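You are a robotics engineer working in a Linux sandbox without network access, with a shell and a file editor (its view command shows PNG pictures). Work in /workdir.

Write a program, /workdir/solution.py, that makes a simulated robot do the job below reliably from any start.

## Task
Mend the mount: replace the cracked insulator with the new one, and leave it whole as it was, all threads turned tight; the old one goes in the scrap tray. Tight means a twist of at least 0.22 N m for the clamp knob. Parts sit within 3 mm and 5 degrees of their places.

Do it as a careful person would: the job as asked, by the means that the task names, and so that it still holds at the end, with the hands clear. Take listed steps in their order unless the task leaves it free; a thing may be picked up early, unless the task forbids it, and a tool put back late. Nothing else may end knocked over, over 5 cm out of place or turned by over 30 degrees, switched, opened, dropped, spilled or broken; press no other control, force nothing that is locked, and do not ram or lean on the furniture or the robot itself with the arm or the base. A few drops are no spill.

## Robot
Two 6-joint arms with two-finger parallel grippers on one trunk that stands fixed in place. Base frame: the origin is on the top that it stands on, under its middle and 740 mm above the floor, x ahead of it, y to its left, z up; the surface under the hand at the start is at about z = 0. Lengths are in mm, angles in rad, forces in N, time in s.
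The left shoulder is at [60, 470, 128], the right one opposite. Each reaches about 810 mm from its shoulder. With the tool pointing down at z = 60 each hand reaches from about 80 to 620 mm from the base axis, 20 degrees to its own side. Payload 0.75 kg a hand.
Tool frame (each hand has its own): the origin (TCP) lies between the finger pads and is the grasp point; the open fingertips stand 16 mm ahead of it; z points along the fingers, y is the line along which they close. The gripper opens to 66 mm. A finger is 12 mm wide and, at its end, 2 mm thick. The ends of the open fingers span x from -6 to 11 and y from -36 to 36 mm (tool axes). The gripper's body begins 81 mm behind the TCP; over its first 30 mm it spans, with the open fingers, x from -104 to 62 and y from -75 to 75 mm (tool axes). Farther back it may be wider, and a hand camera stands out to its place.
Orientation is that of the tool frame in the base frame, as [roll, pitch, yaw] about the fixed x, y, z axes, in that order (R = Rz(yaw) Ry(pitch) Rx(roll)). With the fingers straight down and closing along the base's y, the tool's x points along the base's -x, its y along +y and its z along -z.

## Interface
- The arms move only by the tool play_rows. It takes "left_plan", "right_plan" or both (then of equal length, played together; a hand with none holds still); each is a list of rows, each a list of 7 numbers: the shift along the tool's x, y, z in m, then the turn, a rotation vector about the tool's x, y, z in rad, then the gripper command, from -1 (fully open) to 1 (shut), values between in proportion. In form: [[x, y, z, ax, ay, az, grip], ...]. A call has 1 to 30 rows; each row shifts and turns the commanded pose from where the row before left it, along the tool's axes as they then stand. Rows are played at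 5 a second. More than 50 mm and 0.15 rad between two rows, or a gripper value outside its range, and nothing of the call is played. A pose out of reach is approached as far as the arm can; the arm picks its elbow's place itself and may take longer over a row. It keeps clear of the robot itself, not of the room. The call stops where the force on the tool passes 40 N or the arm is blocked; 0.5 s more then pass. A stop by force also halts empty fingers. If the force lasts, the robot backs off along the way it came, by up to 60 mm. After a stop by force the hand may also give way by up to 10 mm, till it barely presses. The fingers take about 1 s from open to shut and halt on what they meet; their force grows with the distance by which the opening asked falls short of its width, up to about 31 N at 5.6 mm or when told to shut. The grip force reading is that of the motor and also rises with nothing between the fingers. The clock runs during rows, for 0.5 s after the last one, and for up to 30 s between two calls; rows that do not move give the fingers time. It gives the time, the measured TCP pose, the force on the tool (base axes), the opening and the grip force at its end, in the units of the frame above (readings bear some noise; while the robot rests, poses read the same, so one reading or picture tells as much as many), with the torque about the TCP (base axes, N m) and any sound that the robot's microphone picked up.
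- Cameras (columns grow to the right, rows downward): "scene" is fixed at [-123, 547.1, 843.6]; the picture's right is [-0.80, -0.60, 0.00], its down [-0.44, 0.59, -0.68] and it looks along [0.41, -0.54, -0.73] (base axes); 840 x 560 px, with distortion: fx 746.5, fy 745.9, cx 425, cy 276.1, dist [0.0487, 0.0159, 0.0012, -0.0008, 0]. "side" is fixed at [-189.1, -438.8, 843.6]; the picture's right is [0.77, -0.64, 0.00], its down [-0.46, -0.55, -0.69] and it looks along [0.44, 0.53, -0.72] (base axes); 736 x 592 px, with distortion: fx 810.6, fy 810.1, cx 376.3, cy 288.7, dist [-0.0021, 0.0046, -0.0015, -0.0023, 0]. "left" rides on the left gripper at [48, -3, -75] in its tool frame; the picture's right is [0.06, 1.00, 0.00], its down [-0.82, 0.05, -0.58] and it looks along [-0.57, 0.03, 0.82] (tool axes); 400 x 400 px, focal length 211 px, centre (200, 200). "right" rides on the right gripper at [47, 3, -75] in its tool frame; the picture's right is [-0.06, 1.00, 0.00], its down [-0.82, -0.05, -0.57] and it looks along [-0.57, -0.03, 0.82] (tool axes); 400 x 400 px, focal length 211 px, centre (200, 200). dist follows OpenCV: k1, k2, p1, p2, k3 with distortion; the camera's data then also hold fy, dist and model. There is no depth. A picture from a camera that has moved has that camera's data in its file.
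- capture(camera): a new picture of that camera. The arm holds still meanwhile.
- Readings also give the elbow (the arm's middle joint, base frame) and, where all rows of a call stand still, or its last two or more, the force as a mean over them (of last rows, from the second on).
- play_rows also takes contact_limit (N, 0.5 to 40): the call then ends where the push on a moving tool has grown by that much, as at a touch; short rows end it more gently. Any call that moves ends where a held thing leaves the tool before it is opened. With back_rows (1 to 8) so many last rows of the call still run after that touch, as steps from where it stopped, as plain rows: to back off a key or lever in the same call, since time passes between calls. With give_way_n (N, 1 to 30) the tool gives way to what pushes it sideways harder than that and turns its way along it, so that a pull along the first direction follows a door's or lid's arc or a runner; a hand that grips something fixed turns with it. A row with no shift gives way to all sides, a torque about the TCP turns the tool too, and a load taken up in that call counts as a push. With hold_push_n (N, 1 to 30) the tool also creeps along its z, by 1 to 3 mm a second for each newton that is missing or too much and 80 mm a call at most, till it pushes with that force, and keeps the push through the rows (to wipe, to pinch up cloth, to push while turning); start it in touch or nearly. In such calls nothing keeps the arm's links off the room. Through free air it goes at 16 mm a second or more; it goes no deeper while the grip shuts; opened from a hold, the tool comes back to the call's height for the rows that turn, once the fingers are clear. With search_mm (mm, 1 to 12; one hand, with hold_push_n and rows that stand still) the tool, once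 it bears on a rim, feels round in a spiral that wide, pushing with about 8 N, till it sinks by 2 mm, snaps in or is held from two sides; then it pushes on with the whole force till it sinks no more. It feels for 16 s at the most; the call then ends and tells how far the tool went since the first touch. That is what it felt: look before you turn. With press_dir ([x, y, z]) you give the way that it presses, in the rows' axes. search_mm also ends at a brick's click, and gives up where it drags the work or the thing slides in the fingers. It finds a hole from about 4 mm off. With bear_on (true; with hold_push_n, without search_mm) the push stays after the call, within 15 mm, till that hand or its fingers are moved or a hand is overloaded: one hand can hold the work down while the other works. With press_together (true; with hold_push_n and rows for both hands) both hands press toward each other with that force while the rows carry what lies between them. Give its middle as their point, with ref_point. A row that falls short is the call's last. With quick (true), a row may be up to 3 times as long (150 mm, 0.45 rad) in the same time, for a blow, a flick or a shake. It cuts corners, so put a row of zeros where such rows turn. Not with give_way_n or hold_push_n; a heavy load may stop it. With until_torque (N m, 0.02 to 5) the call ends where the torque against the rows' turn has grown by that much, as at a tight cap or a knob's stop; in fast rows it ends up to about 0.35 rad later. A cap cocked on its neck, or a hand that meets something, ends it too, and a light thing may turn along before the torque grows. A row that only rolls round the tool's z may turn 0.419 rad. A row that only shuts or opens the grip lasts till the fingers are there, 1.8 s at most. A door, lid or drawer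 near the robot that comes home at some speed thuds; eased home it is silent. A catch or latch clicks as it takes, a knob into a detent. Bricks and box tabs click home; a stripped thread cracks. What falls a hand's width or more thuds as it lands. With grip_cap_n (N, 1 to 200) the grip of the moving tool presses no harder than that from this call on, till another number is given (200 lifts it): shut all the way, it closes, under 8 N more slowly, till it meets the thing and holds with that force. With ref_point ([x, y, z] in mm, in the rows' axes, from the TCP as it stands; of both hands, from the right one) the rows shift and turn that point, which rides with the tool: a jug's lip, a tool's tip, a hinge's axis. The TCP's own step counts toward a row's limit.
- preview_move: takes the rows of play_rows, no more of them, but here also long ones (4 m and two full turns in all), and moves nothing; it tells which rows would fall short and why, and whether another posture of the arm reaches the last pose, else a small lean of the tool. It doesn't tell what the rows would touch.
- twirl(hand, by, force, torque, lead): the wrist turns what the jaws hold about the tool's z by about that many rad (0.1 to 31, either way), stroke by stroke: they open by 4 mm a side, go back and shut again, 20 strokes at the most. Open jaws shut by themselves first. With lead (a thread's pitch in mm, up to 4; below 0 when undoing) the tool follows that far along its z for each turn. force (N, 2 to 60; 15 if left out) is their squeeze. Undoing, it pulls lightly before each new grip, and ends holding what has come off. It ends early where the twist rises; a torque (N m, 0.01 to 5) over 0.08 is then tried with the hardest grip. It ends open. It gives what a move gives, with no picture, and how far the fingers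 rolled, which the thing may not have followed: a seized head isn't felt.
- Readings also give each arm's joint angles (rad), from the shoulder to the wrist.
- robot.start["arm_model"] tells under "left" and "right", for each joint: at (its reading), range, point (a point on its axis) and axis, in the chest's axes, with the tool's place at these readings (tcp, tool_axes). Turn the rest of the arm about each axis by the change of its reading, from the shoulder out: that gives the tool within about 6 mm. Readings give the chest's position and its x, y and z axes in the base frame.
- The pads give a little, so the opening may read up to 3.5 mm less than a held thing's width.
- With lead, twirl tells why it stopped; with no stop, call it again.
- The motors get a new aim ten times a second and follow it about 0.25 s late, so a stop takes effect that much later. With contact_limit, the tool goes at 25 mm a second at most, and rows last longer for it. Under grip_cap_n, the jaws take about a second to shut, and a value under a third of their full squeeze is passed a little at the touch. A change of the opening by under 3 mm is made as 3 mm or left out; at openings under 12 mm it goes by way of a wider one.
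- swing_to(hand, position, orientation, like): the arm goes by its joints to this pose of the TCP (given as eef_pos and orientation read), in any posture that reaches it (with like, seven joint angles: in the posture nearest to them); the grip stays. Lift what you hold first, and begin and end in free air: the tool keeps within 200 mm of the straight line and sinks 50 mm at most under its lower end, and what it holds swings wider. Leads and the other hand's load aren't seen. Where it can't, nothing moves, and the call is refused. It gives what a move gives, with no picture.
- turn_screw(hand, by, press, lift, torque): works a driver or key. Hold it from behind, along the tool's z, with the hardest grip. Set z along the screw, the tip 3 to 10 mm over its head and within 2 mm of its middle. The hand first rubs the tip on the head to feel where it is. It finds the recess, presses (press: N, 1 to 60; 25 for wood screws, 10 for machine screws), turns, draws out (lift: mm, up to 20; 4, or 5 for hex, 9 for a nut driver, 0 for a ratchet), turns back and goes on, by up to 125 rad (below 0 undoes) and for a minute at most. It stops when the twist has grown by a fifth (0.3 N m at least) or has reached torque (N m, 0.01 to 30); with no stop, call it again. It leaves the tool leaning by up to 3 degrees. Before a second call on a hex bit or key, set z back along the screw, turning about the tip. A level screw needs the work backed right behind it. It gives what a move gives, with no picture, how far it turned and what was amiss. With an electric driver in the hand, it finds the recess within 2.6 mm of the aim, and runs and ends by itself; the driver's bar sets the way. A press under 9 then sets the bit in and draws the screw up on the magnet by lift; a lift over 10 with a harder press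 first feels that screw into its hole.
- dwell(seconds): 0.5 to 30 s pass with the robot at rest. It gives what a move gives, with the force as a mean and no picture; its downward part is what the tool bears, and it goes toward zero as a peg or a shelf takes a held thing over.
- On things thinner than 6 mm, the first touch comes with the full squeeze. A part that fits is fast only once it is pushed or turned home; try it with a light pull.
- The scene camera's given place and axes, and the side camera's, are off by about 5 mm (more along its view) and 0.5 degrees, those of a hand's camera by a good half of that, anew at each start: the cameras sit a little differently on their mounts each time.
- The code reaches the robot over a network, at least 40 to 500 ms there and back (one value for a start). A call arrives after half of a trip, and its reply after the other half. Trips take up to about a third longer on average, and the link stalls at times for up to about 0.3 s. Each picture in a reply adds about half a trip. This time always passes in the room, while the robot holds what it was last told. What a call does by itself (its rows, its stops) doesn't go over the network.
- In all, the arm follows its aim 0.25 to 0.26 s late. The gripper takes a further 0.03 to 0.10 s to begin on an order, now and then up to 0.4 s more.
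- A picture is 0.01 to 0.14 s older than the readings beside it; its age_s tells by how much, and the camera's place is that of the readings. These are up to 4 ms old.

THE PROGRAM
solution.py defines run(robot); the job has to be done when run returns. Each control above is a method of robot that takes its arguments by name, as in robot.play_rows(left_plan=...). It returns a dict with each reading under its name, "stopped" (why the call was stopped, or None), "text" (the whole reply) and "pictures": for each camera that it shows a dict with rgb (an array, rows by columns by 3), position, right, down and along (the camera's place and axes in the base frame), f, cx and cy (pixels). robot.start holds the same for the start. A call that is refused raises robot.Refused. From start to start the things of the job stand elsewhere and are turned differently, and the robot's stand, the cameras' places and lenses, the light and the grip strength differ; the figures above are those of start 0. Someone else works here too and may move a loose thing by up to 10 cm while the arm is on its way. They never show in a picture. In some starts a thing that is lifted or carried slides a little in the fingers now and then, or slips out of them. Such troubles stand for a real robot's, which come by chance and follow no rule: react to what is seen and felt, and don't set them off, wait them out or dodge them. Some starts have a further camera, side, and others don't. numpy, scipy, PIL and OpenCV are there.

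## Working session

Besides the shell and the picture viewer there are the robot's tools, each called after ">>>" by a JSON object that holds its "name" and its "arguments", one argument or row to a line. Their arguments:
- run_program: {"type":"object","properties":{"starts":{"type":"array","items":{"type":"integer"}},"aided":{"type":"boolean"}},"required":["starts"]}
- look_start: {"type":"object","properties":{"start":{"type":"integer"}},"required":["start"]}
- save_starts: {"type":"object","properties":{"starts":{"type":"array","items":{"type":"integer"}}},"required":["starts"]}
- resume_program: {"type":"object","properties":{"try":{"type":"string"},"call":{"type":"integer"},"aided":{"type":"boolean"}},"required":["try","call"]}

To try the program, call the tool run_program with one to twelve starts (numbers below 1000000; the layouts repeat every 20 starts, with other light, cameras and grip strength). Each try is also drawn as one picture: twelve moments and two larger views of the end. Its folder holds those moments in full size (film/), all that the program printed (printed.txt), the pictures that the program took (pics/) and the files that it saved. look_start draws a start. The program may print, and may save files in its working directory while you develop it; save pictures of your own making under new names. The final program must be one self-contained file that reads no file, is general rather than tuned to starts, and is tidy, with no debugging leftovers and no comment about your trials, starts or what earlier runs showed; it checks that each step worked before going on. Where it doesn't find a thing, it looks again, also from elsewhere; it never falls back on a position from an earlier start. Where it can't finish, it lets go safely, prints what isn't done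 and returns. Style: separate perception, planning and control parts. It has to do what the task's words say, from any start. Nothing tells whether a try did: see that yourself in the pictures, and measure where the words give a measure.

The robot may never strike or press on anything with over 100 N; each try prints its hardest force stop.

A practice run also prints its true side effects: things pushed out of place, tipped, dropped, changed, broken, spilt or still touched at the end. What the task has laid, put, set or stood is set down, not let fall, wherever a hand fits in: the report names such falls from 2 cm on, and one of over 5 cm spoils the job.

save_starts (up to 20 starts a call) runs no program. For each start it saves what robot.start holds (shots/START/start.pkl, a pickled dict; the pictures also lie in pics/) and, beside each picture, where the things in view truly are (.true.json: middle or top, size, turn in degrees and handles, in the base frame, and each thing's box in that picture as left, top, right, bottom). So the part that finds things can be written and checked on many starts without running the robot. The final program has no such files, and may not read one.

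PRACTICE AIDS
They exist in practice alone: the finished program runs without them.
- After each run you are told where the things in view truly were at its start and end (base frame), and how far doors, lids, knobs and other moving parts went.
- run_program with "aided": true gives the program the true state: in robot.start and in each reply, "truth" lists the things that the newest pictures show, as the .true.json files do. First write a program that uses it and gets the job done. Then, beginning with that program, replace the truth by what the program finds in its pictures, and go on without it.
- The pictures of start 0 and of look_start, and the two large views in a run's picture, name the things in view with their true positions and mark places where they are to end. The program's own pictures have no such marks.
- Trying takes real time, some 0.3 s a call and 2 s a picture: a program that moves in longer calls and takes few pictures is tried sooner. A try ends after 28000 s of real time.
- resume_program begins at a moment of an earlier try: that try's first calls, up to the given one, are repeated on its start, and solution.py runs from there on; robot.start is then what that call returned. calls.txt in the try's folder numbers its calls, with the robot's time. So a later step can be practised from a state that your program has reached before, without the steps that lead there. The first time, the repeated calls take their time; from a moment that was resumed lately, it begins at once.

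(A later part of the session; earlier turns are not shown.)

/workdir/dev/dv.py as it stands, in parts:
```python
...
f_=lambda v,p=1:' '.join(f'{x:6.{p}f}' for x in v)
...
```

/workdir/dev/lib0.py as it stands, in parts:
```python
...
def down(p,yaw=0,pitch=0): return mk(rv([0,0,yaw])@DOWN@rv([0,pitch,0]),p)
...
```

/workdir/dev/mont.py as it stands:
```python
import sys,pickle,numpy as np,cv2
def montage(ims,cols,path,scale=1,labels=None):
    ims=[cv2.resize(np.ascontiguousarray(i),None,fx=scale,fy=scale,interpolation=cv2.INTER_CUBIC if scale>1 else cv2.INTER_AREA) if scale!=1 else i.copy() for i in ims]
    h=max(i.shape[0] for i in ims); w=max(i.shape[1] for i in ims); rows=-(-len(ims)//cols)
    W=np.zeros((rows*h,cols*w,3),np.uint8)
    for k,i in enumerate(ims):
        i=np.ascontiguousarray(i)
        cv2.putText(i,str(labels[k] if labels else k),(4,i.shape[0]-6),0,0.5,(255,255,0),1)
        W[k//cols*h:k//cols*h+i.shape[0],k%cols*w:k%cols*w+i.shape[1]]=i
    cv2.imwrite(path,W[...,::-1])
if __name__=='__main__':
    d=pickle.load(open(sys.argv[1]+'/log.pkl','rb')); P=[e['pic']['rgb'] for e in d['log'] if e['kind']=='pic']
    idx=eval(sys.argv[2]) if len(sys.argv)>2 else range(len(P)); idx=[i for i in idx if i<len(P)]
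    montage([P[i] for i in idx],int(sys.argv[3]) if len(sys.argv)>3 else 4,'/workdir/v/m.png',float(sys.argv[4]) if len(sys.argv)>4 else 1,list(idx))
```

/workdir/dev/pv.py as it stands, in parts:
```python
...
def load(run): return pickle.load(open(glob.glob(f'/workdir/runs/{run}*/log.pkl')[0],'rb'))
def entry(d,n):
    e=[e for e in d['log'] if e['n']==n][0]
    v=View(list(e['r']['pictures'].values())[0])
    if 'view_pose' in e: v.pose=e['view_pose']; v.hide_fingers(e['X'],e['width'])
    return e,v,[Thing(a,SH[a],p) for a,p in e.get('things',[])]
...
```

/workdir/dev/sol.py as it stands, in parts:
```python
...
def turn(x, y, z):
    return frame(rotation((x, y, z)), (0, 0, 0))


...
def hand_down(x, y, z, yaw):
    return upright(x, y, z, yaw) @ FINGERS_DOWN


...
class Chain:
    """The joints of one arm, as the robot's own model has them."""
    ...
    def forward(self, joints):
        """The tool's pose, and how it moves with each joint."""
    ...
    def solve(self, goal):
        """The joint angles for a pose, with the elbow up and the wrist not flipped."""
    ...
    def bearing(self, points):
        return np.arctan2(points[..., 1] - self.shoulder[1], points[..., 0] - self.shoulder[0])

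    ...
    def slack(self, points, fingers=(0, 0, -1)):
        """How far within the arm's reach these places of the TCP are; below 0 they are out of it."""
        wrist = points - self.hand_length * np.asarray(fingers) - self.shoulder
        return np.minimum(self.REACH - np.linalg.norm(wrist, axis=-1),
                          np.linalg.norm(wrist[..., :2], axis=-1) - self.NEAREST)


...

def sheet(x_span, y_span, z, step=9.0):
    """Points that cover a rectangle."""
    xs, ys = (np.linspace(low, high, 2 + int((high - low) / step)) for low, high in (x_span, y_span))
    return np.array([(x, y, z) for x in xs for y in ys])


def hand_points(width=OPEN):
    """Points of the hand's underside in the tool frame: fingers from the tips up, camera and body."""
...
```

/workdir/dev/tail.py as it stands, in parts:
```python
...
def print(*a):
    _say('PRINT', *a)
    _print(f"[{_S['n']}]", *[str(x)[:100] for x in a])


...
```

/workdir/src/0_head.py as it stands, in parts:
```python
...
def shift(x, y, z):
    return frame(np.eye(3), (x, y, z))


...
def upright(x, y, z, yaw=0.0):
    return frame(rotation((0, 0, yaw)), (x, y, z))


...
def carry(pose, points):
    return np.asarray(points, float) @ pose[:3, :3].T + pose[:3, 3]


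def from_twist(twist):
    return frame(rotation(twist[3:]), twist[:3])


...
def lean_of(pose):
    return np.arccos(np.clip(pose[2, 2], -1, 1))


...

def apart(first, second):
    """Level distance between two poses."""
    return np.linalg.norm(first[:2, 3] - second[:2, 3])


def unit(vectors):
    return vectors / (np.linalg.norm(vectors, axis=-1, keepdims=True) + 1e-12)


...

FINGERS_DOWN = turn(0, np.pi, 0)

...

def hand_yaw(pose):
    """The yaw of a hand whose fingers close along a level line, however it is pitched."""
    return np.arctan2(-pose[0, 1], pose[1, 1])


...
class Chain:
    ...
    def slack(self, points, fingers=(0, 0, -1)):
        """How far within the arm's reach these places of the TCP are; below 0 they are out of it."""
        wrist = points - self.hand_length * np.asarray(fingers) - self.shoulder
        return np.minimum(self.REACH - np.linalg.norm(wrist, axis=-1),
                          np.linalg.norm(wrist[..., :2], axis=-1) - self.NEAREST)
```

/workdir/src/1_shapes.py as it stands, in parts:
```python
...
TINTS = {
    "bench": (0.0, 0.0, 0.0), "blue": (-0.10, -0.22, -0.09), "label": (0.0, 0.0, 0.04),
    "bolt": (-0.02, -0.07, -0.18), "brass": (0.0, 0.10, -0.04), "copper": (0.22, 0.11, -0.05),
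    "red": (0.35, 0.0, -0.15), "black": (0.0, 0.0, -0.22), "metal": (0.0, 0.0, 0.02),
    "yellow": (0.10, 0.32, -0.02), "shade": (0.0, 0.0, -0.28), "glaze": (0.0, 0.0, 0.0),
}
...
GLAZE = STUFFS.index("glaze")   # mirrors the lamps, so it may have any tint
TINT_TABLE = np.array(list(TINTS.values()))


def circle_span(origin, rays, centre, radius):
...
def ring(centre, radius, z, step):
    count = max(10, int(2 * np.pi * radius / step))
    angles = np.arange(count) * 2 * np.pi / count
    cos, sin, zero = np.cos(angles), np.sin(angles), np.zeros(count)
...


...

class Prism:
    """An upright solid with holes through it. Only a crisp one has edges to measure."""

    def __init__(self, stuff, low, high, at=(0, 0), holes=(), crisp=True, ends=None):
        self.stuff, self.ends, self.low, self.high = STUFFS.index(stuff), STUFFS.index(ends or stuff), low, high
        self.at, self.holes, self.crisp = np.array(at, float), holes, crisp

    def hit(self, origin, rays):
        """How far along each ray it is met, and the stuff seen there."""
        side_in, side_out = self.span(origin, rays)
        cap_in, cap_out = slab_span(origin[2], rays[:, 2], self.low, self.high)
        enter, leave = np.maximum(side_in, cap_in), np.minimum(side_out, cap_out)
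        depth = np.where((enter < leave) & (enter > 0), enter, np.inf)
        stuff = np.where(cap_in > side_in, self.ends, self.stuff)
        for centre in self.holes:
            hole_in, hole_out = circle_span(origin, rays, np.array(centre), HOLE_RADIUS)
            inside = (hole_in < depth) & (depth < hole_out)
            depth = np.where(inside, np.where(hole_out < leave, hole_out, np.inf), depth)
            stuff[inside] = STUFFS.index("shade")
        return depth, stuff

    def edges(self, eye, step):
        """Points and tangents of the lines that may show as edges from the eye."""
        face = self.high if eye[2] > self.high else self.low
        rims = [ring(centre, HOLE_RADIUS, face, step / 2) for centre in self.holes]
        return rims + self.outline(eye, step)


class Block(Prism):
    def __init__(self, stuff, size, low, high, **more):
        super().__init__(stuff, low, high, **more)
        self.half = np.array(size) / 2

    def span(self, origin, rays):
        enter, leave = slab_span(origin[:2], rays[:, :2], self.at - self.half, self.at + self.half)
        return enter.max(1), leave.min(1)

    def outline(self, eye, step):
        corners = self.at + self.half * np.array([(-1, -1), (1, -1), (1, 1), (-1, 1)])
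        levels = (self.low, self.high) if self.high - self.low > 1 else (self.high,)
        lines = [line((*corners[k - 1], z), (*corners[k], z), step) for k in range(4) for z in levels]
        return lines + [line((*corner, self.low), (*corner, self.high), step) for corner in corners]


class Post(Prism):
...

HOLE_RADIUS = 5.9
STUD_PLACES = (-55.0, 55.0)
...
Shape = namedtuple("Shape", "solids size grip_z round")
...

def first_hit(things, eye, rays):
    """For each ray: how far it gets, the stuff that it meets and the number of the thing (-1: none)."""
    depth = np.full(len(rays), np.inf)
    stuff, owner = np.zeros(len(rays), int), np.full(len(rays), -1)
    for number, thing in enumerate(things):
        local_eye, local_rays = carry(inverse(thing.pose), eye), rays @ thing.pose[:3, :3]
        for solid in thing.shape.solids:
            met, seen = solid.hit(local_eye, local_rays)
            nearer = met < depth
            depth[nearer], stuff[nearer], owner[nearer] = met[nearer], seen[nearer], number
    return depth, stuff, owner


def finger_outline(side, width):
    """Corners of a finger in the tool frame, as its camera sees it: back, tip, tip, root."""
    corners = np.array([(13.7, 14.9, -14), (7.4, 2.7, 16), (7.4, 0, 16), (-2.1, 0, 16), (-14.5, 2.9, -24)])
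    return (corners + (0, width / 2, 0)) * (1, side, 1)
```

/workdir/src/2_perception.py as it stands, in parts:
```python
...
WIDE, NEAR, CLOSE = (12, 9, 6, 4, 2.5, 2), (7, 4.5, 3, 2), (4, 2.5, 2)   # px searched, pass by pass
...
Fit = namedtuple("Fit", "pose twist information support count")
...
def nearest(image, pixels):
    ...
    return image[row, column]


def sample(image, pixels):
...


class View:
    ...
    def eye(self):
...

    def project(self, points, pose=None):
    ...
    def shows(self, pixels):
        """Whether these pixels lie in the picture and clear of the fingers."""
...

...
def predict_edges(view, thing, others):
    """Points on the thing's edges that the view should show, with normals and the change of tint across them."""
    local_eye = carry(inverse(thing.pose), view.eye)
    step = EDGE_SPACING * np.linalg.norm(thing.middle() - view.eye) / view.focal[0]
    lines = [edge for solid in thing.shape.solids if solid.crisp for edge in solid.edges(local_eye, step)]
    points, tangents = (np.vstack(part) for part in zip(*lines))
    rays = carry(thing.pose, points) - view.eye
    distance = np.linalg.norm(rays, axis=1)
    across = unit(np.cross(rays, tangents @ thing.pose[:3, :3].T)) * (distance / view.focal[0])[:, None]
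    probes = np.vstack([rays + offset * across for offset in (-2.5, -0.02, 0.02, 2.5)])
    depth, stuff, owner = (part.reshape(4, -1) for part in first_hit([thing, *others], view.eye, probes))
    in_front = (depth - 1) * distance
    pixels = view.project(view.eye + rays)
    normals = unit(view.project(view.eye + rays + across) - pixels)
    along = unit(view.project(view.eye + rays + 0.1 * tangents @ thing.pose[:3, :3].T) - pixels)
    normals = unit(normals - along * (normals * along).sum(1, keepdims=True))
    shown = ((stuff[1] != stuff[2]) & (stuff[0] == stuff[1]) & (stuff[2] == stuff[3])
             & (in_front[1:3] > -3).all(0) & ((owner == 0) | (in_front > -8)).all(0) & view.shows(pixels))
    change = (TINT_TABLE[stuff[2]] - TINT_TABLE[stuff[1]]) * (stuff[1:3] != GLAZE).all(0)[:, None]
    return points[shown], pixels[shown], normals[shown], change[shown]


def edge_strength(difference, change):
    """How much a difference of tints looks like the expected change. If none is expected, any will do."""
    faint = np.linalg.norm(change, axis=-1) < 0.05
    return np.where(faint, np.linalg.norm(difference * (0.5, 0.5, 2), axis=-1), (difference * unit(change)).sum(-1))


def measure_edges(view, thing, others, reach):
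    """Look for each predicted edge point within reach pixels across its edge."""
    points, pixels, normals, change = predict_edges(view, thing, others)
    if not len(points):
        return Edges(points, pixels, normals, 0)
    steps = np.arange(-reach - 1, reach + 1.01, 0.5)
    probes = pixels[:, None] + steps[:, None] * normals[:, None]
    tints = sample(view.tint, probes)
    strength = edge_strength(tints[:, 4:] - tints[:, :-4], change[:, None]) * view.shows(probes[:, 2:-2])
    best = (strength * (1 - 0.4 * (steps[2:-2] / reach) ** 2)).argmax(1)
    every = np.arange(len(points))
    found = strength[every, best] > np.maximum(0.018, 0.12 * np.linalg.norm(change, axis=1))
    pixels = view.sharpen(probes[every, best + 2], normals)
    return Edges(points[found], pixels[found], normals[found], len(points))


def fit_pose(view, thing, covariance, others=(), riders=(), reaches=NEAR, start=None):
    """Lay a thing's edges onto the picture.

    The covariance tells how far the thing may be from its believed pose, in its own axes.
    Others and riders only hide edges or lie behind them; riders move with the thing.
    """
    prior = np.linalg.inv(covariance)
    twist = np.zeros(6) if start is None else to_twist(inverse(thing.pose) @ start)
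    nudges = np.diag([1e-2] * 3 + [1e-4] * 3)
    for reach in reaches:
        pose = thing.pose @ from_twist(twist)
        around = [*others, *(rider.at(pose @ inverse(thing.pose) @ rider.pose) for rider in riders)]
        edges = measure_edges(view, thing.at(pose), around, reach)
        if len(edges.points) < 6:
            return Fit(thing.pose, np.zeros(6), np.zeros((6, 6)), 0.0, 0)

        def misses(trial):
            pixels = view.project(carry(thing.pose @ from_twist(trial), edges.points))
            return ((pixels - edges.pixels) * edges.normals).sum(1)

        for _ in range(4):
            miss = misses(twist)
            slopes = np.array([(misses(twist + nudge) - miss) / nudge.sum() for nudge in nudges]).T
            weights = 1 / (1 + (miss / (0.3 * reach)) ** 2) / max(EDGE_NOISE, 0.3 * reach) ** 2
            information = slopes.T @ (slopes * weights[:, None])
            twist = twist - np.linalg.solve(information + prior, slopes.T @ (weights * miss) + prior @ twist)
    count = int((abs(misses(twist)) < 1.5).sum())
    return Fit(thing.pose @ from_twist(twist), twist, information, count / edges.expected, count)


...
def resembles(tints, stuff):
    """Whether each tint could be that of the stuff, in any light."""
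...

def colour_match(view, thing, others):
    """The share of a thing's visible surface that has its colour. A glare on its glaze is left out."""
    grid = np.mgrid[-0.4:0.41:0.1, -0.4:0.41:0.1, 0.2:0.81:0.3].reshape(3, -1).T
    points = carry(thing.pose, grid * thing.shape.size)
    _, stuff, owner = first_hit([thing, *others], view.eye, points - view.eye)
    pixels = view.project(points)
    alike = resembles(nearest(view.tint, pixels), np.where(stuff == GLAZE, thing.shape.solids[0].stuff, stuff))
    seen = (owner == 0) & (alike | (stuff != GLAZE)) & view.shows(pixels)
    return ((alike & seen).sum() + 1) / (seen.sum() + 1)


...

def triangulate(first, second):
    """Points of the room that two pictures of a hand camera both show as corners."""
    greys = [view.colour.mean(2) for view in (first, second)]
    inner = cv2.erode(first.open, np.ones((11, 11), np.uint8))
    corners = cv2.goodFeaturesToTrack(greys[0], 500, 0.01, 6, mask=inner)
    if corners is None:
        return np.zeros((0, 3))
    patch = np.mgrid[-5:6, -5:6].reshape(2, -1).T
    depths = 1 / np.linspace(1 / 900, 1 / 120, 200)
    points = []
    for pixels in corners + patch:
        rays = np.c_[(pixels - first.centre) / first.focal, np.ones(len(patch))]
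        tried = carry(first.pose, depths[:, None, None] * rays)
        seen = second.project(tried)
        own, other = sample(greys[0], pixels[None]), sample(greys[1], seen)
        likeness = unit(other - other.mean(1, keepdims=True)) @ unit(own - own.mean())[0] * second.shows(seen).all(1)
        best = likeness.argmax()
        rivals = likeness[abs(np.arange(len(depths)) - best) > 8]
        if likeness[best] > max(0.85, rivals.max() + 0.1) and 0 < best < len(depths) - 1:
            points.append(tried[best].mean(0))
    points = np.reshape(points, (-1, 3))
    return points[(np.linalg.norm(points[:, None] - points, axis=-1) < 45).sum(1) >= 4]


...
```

View /workdir/v/m2.png

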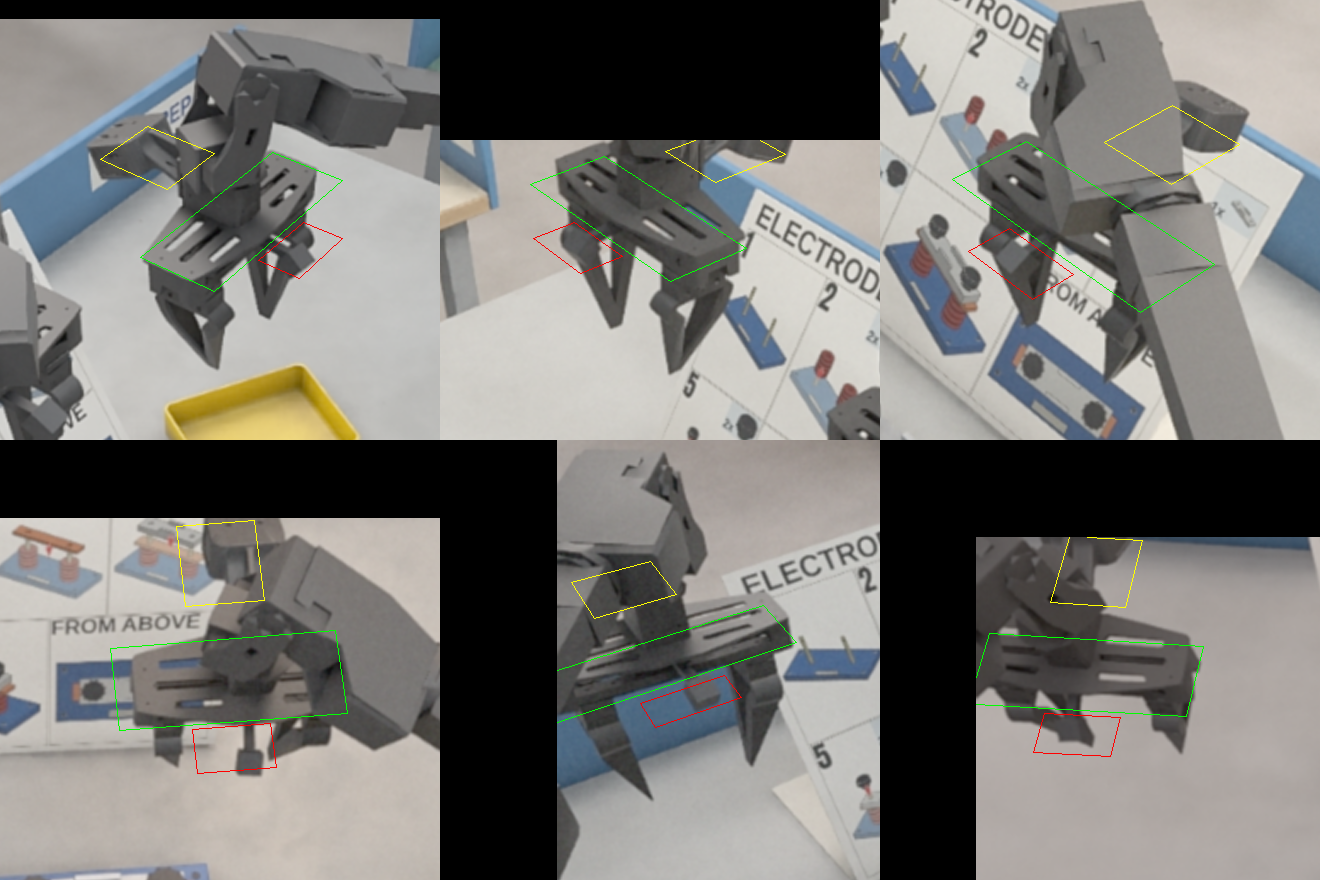

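View /workdir/v/m.png

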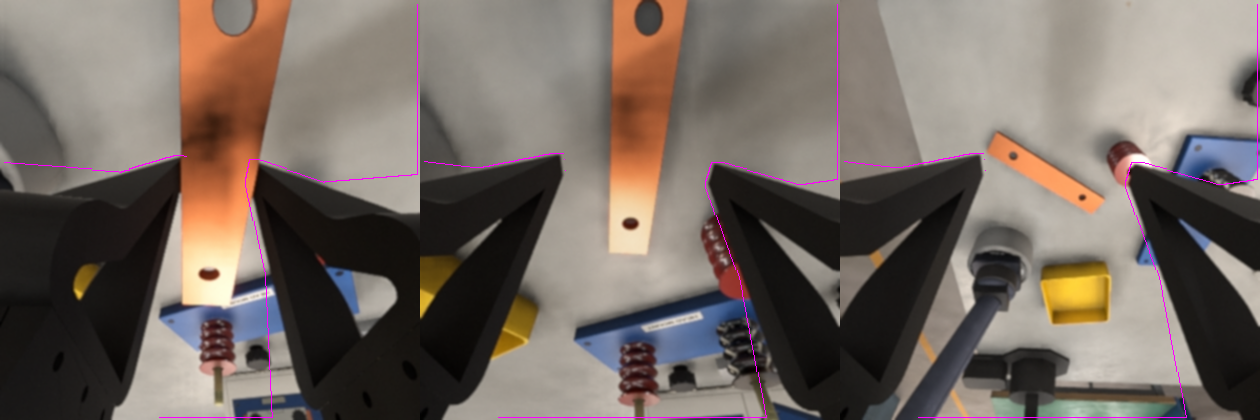

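```bash
cd /workdir && cp -r src dev/src_018 && cd dev && python - <<'E'
from dv import *
s=pickle.load(open('/workdir/shots/0/start.pkl','rb'))
m=s['arm_model']['left']
print(m['range']); print(m['at']); print(np.round(m['point']).tolist()); print(np.round(m['axis'],2).tolist())
c=Chain(m,np.array(s['chest position']))
for place in [(250,150),(150,200),(330,250),(200,0)]:
  for sp in (0,1.57,2.8):
    out=[]
    for p in (-.785,0,.785):
        pl=np.array([*place,21.]); g=hand_down(*pl,c.bearing(pl)+sp)@turn(0,p,0)
        j=c.solve(g); out.append(f_(j[1:],2)+f' s{c.slack(pl,g[:3,2]):.0f} e{np.linalg.norm(c.forward(j)[0][:3,3]-pl):.0f}')
    print(place,sp,' | '.join(out))
E
```

```text
[[-3.05433, 3.05433], [-1.81514, 1.22173], [0.0, 0.0], [0.03491, 3.10669], [-3.05433, 3.05433], [-1.8326, 2.19911], [-3.05433, 3.05433]]
[0.85399, -0.05358, 0.00017, 1.36397, 0.0014, 1.84115, 0.85277]
[[60.0, 470.0, -48.0], [60.0, 470.0, 0.0], [60.0, 470.0, 0.0], [88.0, 437.0, 303.0], [216.0, 292.0, 354.0], [279.0, 219.0, 380.0], [278.0, 219.0, 275.0]]
[[0.0, 0.0, -1.0], [0.75, 0.66, 0.0], [0.0, 0.0, 0.0], [0.75, 0.66, 0.0], [-0.63, 0.73, -0.26], [0.75, 0.66, -0.0], [0.01, -0.01, 1.0]]
(250, 150) 0   0.08   2.55   0.00  -0.26  -0.00 s41 e0 |   0.26   1.97   0.00   0.92  -0.00 s182 e0 |   0.76   1.31   0.00   1.86  -0.00 s70 e0
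(250, 150) 1.57   0.45   1.90  -0.77   1.25   2.36 s185 e0 |   0.26   1.97   0.00   0.92   1.57 s182 e0 |   0.45   1.90   0.77   1.25   0.78 s185 e0
(250, 150) 2.8   0.74   1.34  -0.18   1.82   2.92 s76 e0 |   0.26   1.97   0.00   0.92   2.80 s182 e0 |   0.11   2.50   1.99   0.41   0.72 s54 e0
(150, 200) 0  -0.15   2.84   0.00  -0.34  -0.00 s-46 e0 |   0.02   2.30   0.00   0.82  -0.00 s95 e0 |   0.52   1.77   0.00   1.64  -0.00 s158 e0
(150, 200) 1.57   0.27   2.23  -0.75   1.19   2.52 s128 e0 |   0.02   2.30   0.00   0.81   1.57 s95 e0 |   0.27   2.23   0.75   1.19   0.62 s128 e0
(150, 200) 2.8   0.50   1.80  -0.16   1.61   2.97 s163 e0 |   0.02   2.30   0.00   0.81   2.80 s95 e0 |  -0.10   2.79   2.02   0.49   0.59 s-31 e0
(330, 250) 0   0.02   2.63   0.00  -0.29  -0.00 s17 e0 |   0.19   2.06   0.00   0.89  -0.00 s158 e0 |   0.69   1.45   0.00   1.79  -0.00 s94 e0
(330, 250) 1.57   0.40   1.99  -0.77   1.23   2.40 s186 e0 |   0.19   2.06   0.00   0.88   1.57 s158 e0 |   0.40   1.99   0.77   1.23   0.74 s186 e0
(330, 250) 2.8   0.67   1.48  -0.17   1.76   2.93 s100 e0 |   0.19   2.06   0.00   0.88   2.80 s158 e0 |   0.05   2.58   2.02   0.43   0.66 s31 e0
(200, 0) 0   0.34   2.10   0.00  -0.08  -0.00 s159 e0 |   0.59   1.40   0.00   1.15  -0.00 s86 e0 |   1.41   0.02   0.00   2.50  -0.00 s-48 e29
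(200, 0) 1.57   0.75   1.33  -0.76   1.40   2.12 s73 e0 |   0.59   1.40   0.00   1.15   1.57 s86 e0 |   0.75   1.33   0.76   1.40   1.02 s73 e0
(200, 0) 2.8   1.40   0.04  -0.27   2.45   2.75 s-41 e23 |   0.59   1.40   0.00   1.15   2.80 s86 e0 |   0.36   2.06   1.59   0.33   1.21 s171 e0
```

```bash
cd /workdir && python - <<'E'
import re
def sub(path, old, new, count=1):
    s=open(path).read()
    assert s.count(old)>=1, (path, old)
    open(path,'w').write(s.replace(old,new,count))

# ---------------- geometry
sub('src/0_head.py','''def hand_yaw(pose):''','''def tilt_of(hand):
    """How far the fingers are from pointing straight down."""
    return np.pi - lean_of(hand)


def hand_yaw(pose):''')
sub('src/0_head.py','''                          np.linalg.norm(wrist[..., :2], axis=-1) - self.NEAREST)
''','''                          np.linalg.norm(wrist[..., :2], axis=-1) - self.NEAREST)

    def can_take(self, pose):
        """Whether the hand gets to this pose, with the wrist neither at a stop nor nearly straight."""
        if self.slack(pose[:3, 3], pose[:3, 2]) < 0:
            return False
        if tilt_of(pose) < 0.1:
            return abs(self.spin(pose[:3, 3], hand_yaw(pose))) < self.MOST_SPIN
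        twist, bend, spin = self.solve(pose)[3:]
        return abs(twist) < 1.2 and 0.5 < bend < 2.0 and abs(spin) < self.MOST_SPIN
''')
sub('src/0_head.py','''def apart(first, second):''','''def heading(angle):
    return np.array([np.cos(angle), np.sin(angle), 0.0])


def apart(first, second):''')
sub('src/0_head.py','''FINGERS_DOWN = turn''','''def in_own_axes(covariance, pose):
    """The covariance of a pose's shift and turn, restated from the axes that it is given in to its own."""
    axes = np.kron(np.eye(2), pose[:3, :3].T)
    return axes @ covariance @ axes.T


FINGERS_DOWN = turn''')

# ---------------- shapes
p='src/1_shapes.py'
sub(p,'''TINT_TABLE = np.array(list(TINTS.values()))
''','''TINT_TABLE = np.array(list(TINTS.values()))
GLARE_TABLE = np.array(list({**TINTS, "copper": (0.04, 0.07, 0.06)}.values()))   # where a lamp shines back
''')
sub(p,'''class Prism:''','''def sheet(x_span, y_span, z, step=9.0):
    """Points that cover a rectangle."""
    xs, ys = (np.linspace(low, high, 2 + int((high - low) / step)) for low, high in (x_span, y_span))
    return np.array([(x, y, z) for x in xs for y in ys])


class Prism:''')
sub(p,'''        return rims + self.outline(eye, step)

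''','''        return rims + self.outline(eye, step)

    def skin(self):
        """Points on its faces, but for those round its holes."""
        levels = np.linspace(self.low, self.high, 2 + int((self.high - self.low) / 15))
        points = np.vstack([self.section(z) for z in levels])
        for centre in self.holes:
            points = points[np.linalg.norm(points[:, :2] - centre, axis=1) > 2 * HOLE_RADIUS]
        return points

''')
sub(p,'''    def outline(self, eye, step):
        corners''','''    def section(self, z):
        return sheet(*np.c_[self.at - self.half, self.at + self.half], z)

    def outline(self, eye, step):
        corners''')
sub(p,'''    def outline(self, eye, step):
        levels = (self.low, self.high) if self.high - self.low > 1 else (self.high,)
        lines = [ring''','''    def section(self, z):
        return ring(self.at, self.radius, z, 5)[0]

    def outline(self, eye, step):
        levels = (self.low, self.high) if self.high - self.low > 1 else (self.high,)
        lines = [ring''')
s=open(p).read()
a=s.index('HOLE_RADIUS = 5.9'); b=s.index('def first_hit')
s=s[:a]+'''class Shape:
    """A thing's solids and its size: across (x), along (y) and upward (z).

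    Rests are the angles about x at which it may lie, grip_z is the height of the TCP when it is held upright.
    """

    def __init__(self, solids, size, rests=(0,), grip_z=None, is_round=False):
        self.solids, self.size, self.rests, self.grip_z, self.is_round = solids, np.array(size), rests, grip_z, is_round
        self.middle = np.array([0, 0, size[2] / 2])
        self.skin = np.vstack([solid.skin() for solid in solids])

    def grounded(self, pose):
        """The pose shifted till its middle is over the origin and its lowest point at z = 0."""
        return shift(*-carry(pose, self.middle)[:2], -carry(pose, self.skin)[:, 2].min()) @ pose


HOLE_RADIUS = 5.9
STUD_PLACES = (-55.0, 55.0)
BAR_HOLES = [(0, y) for y in STUD_PLACES]
PLATE_TOP, BAR_SEAT, HOLDER_SEAT, KNOB_SEAT, STUD_TOP = 15.0, 60.0, 68.0, 82.0, 90.5
TRAY_FLOOR = 4.0
UPRIGHT, ON_SIDE, UPSIDE_DOWN = 0.0, np.pi / 2, np.pi


def insulator(stuff):
    return Shape([Post(stuff, 20.3, 0, 45, holes=[(0, 0)], ends="glaze")], (41, 41, 45), (UPRIGHT, ON_SIDE), 43.0, True)


PLATE = Shape(
    [Block("blue", (100, 220), 0, PLATE_TOP), Block("label", (13, 61), PLATE_TOP, 15.2, at=(-40, 0))]
    + [Post("bolt", 3.7, PLATE_TOP, 15.4, at=(x, y)) for x in (-38, 38) for y in (-98, 98)]
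    + [Post("brass", 5.0, PLATE_TOP, STUD_TOP - 0.7, at=(0, y)) for y in STUD_PLACES],
    (100, 220, PLATE_TOP))
SOUND_INSULATOR, CRACKED_INSULATOR = insulator("red"), insulator("black")
BAR = Shape([Block("copper", (30, 170), 0, 8, holes=BAR_HOLES)], (30, 170, 8), (UPRIGHT,), 17.5)
HOLDER = Shape(
    [Block("metal", (42, 150), 0, 14, holes=BAR_HOLES)]
    + [Block("metal", (5, 40), 14, 22, at=(x, 0), crisp=False) for x in (-18.5, 18.5)],
    (42, 150, 22), (UPRIGHT, ON_SIDE, UPSIDE_DOWN), 18.5)
KNOB = Shape([Post("black", 17.7, 10, 24), Post("black", 10.0, 0, 10, crisp=False)],
             (36, 36, 24), (UPRIGHT, ON_SIDE, UPSIDE_DOWN), 22.0, True)
TRAY = Shape(
    [Block("yellow", (117, 147), 0, TRAY_FLOOR)]
    + [Block("yellow", (5, 147), 0, 34.5, at=(x, 0)) for x in (-56, 56)]
    + [Block("yellow", (117, 5), 0, 34.5, at=(0, y)) for y in (-71, 71)],
    (120, 150, 35))


class Thing:
    """A thing on the bench, and where it is believed to be."""

    def __init__(self, name, shape, pose=None):
        self.name, self.shape, self.pose = name, shape, np.eye(4) if pose is None else pose
        self.seat = None       # its pose on the mount, if it is a part of it
        self.mounted = False   # it is on the studs
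        self.lost = False      # it is no longer at its pose

    def at(self, pose):
        return Thing(self.name, self.shape, pose)

    def middle(self):
        return carry(self.pose, self.shape.middle)

    def skin(self):
        return carry(self.pose, self.shape.skin)

    def top(self):
        return self.skin()[:, 2].max()

    def bottom(self):
        return self.skin()[:, 2].min()


'''+s[b:]
s=s.replace('''def finger_outline''','''def heights_at(things, places):
    """How high these things stand at some level places that are near each other."""
    sky = np.r_[places[:, :2].mean(0), 1e6]
    depth = first_hit(things, sky, np.c_[places[:, :2], np.zeros(len(places))] - sky)[0]
    return (1 - np.minimum(depth, 1)) * sky[2]


def finger_outline''')
open(p,'w').write(s)

# ---------------- perception
p='src/2_perception.py'
sub(p,'''    change = (TINT_TABLE[stuff[2]] - TINT_TABLE[stuff[1]]) * (stuff[1:3] != GLAZE).all(0)[:, None]
    return points[shown], pixels[shown], normals[shown], change[shown]


def edge_strength(difference, change):
    """How much a difference of tints looks like the expected change. If none is expected, any will do."""
    faint = np.linalg.norm(change, axis=-1) < 0.05
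    return np.where(faint, np.linalg.norm(difference * (0.5, 0.5, 2), axis=-1), (difference * unit(change)).sum(-1))
''','''    changes = np.array([table[stuff[2]] - table[stuff[1]] for table in (TINT_TABLE, GLARE_TABLE)])
    changes *= (stuff[1:3] != GLAZE).all(0)[:, None]
    return points[shown], pixels[shown], normals[shown], changes[:, shown]


def edge_strength(difference, changes):
    """How much a difference of tints looks like one of the expected changes. If none is expected, any will do."""
    plain, glaring = ((difference * unit(change)).sum(-1) for change in changes)
    faint = np.linalg.norm(changes[0], axis=-1) < 0.05
    return np.where(faint, np.linalg.norm(difference * (0.5, 0.5, 2), axis=-1), np.maximum(plain, glaring))
''')
sub(p,'''with normals and the change of tint across them."""''','''with normals and the changes of tint across them."""''')
sub(p,'''points, pixels, normals, change = predict_edges(view, thing, others)''','''points, pixels, normals, changes = predict_edges(view, thing, others)''')
sub(p,'''tints[:, :-4], change[:, None])''','''tints[:, :-4], changes[:, :, None])''')
sub(p,'''0.12 * np.linalg.norm(change, axis=1))''','''0.12 * np.linalg.norm(changes, axis=2).min(0))''')
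sub(p,'''def fit_pose(view, thing, covariance, others=(), riders=(), reaches=NEAR, start=None):
    """Lay a thing's edges onto the picture.
''','''def fit_pose(views, thing, covariance, others=(), riders=(), reaches=NEAR, start=None):
    """Lay a thing's edges onto the pictures.
''')
sub(p,'''        edges = measure_edges(view, thing.at(pose), around, reach)
        if len(edges.points) < 6:
            return Fit(thing.pose, np.zeros(6), np.zeros((6, 6)), 0.0, 0)

        def misses(trial):
            pixels = view.project(carry(thing.pose @ from_twist(trial), edges.points))
            return ((pixels - edges.pixels) * edges.normals).sum(1)
''','''        found = [measure_edges(view, thing.at(pose), around, reach) for view in views]
        if sum(len(edges.points) for edges in found) < 6:
            return Fit(thing.pose, np.zeros(6), np.zeros((6, 6)), 0.0, 0)

        def misses(trial):
            moved = thing.pose @ from_twist(trial)
            return np.hstack([((view.project(carry(moved, edges.points)) - edges.pixels) * edges.normals).sum(1)
                              for view, edges in zip(views, found)])
''')
sub(p,'''information, count / edges.expected, count)''','''information, count / sum(edges.expected for edges in found), count)''')
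s=open(p).read()
a=s.index('def colour_match'); b=s.index('def triangulate')
s=s[:a]+'''def count_colour(views, thing, others):
    """How many points of a thing have its colour, and how many are seen. A glare on its glaze is left out."""
    grid = np.mgrid[-0.4:0.41:0.1, -0.4:0.41:0.1, 0.2:0.81:0.3].reshape(3, -1).T
    points, counts = carry(thing.pose, grid * thing.shape.size), np.zeros(2)
    for view in views:
        _, stuff, owner = first_hit([thing, *others], view.eye, points - view.eye)
        pixels = view.project(points)
        alike = resembles(nearest(view.tint, pixels), np.where(stuff == GLAZE, thing.shape.solids[0].stuff, stuff))
        seen = (owner == 0) & (alike | (stuff != GLAZE)) & view.shows(pixels)
        counts += (alike & seen).sum(), seen.sum()
    return counts


def search(view, thing, others, centre, radius, yaws, count=4):
    """The poses near a level place at which a thing's edges best match the picture, best first.

    The thing's pose tells how it rests and how high, with its middle over the origin.
    """
    spacing = max(2.0, 2.5 * np.linalg.norm(np.r_[centre, 0] - view.eye) / view.focal[0])
    offsets = sheet((-radius, radius), (-radius, radius), 0, spacing)
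    places = np.r_[centre, 0] + offsets[np.linalg.norm(offsets, axis=1) <= radius]
    middles = places + thing.middle()
    pixels = view.project(middles)
    coloured = resembles(view.tint, thing.shape.solids[0].stuff) & (view.open > 0)
    gaps = nearest(cv2.distanceTransform((~coloured).astype(np.uint8), cv2.DIST_L2, 3), pixels)
    half_width = 0.5 * thing.shape.size[0] * view.focal[0] / np.linalg.norm(middles - view.eye, axis=1)
    taken = [np.linalg.norm(middles - other.middle(), axis=1) < 25 for other in others if other.shape.is_round]
    places = places[view.shows(pixels) & (gaps < half_width) & ~np.any(taken, axis=0)]
    if not len(places):
        return []
    tint = cv2.GaussianBlur(view.tint, (0, 0), 1.0)
    patches = np.unique(np.round((places[:, :2] - centre) / 50), axis=0, return_inverse=True)[1].ravel()
    found = []
    for yaw in yaws:
        turned = turn(0, 0, yaw) @ thing.pose
        for patch in range(patches.max() + 1):
            here = places[patches == patch]
            trial = thing.at(shift(*here[np.linalg.norm(here - here.mean(0), axis=1).argmin()]) @ turned)
            points, _, normals, changes = predict_edges(view, trial, others)
            if len(points) < 12:
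                continue
            some = np.linspace(0, len(points) - 1, min(len(points), 60)).astype(int)
            pixels = view.project(carry(turned, points[some]) + here[:, None])
            difference = sample(tint, pixels + 2 * normals[some]) - sample(tint, pixels - 2 * normals[some])
            full = np.maximum(0.04, 0.5 * np.linalg.norm(changes[0, some], axis=1))
            scores = (np.clip(edge_strength(difference, changes[:, some]) / full, -0.5, 1) * view.shows(pixels)).sum(1)
            found.append((scores.max() / (len(some) + 8), shift(*here[scores.argmax()]) @ turned))
    poses = []
    for _, pose in sorted(found, key=lambda entry: -entry[0]):
        if len(poses) < count and all(apart(pose, other) > 15 for other in poses):
            poses.append(pose)
    return poses


def judge(views, thing, fit, others):
    """From 0 to 1, how surely the pictures show the thing at its fitted pose."""
    alike, seen = count_colour(views, thing.at(fit.pose), others)
    return fit.support * min(1, fit.count / 25) * min(1, 2 * (alike + 1) / (seen + 1))


'''+s[b:]
open(p,'w').write(s)
E
```

```text
(no output)
```

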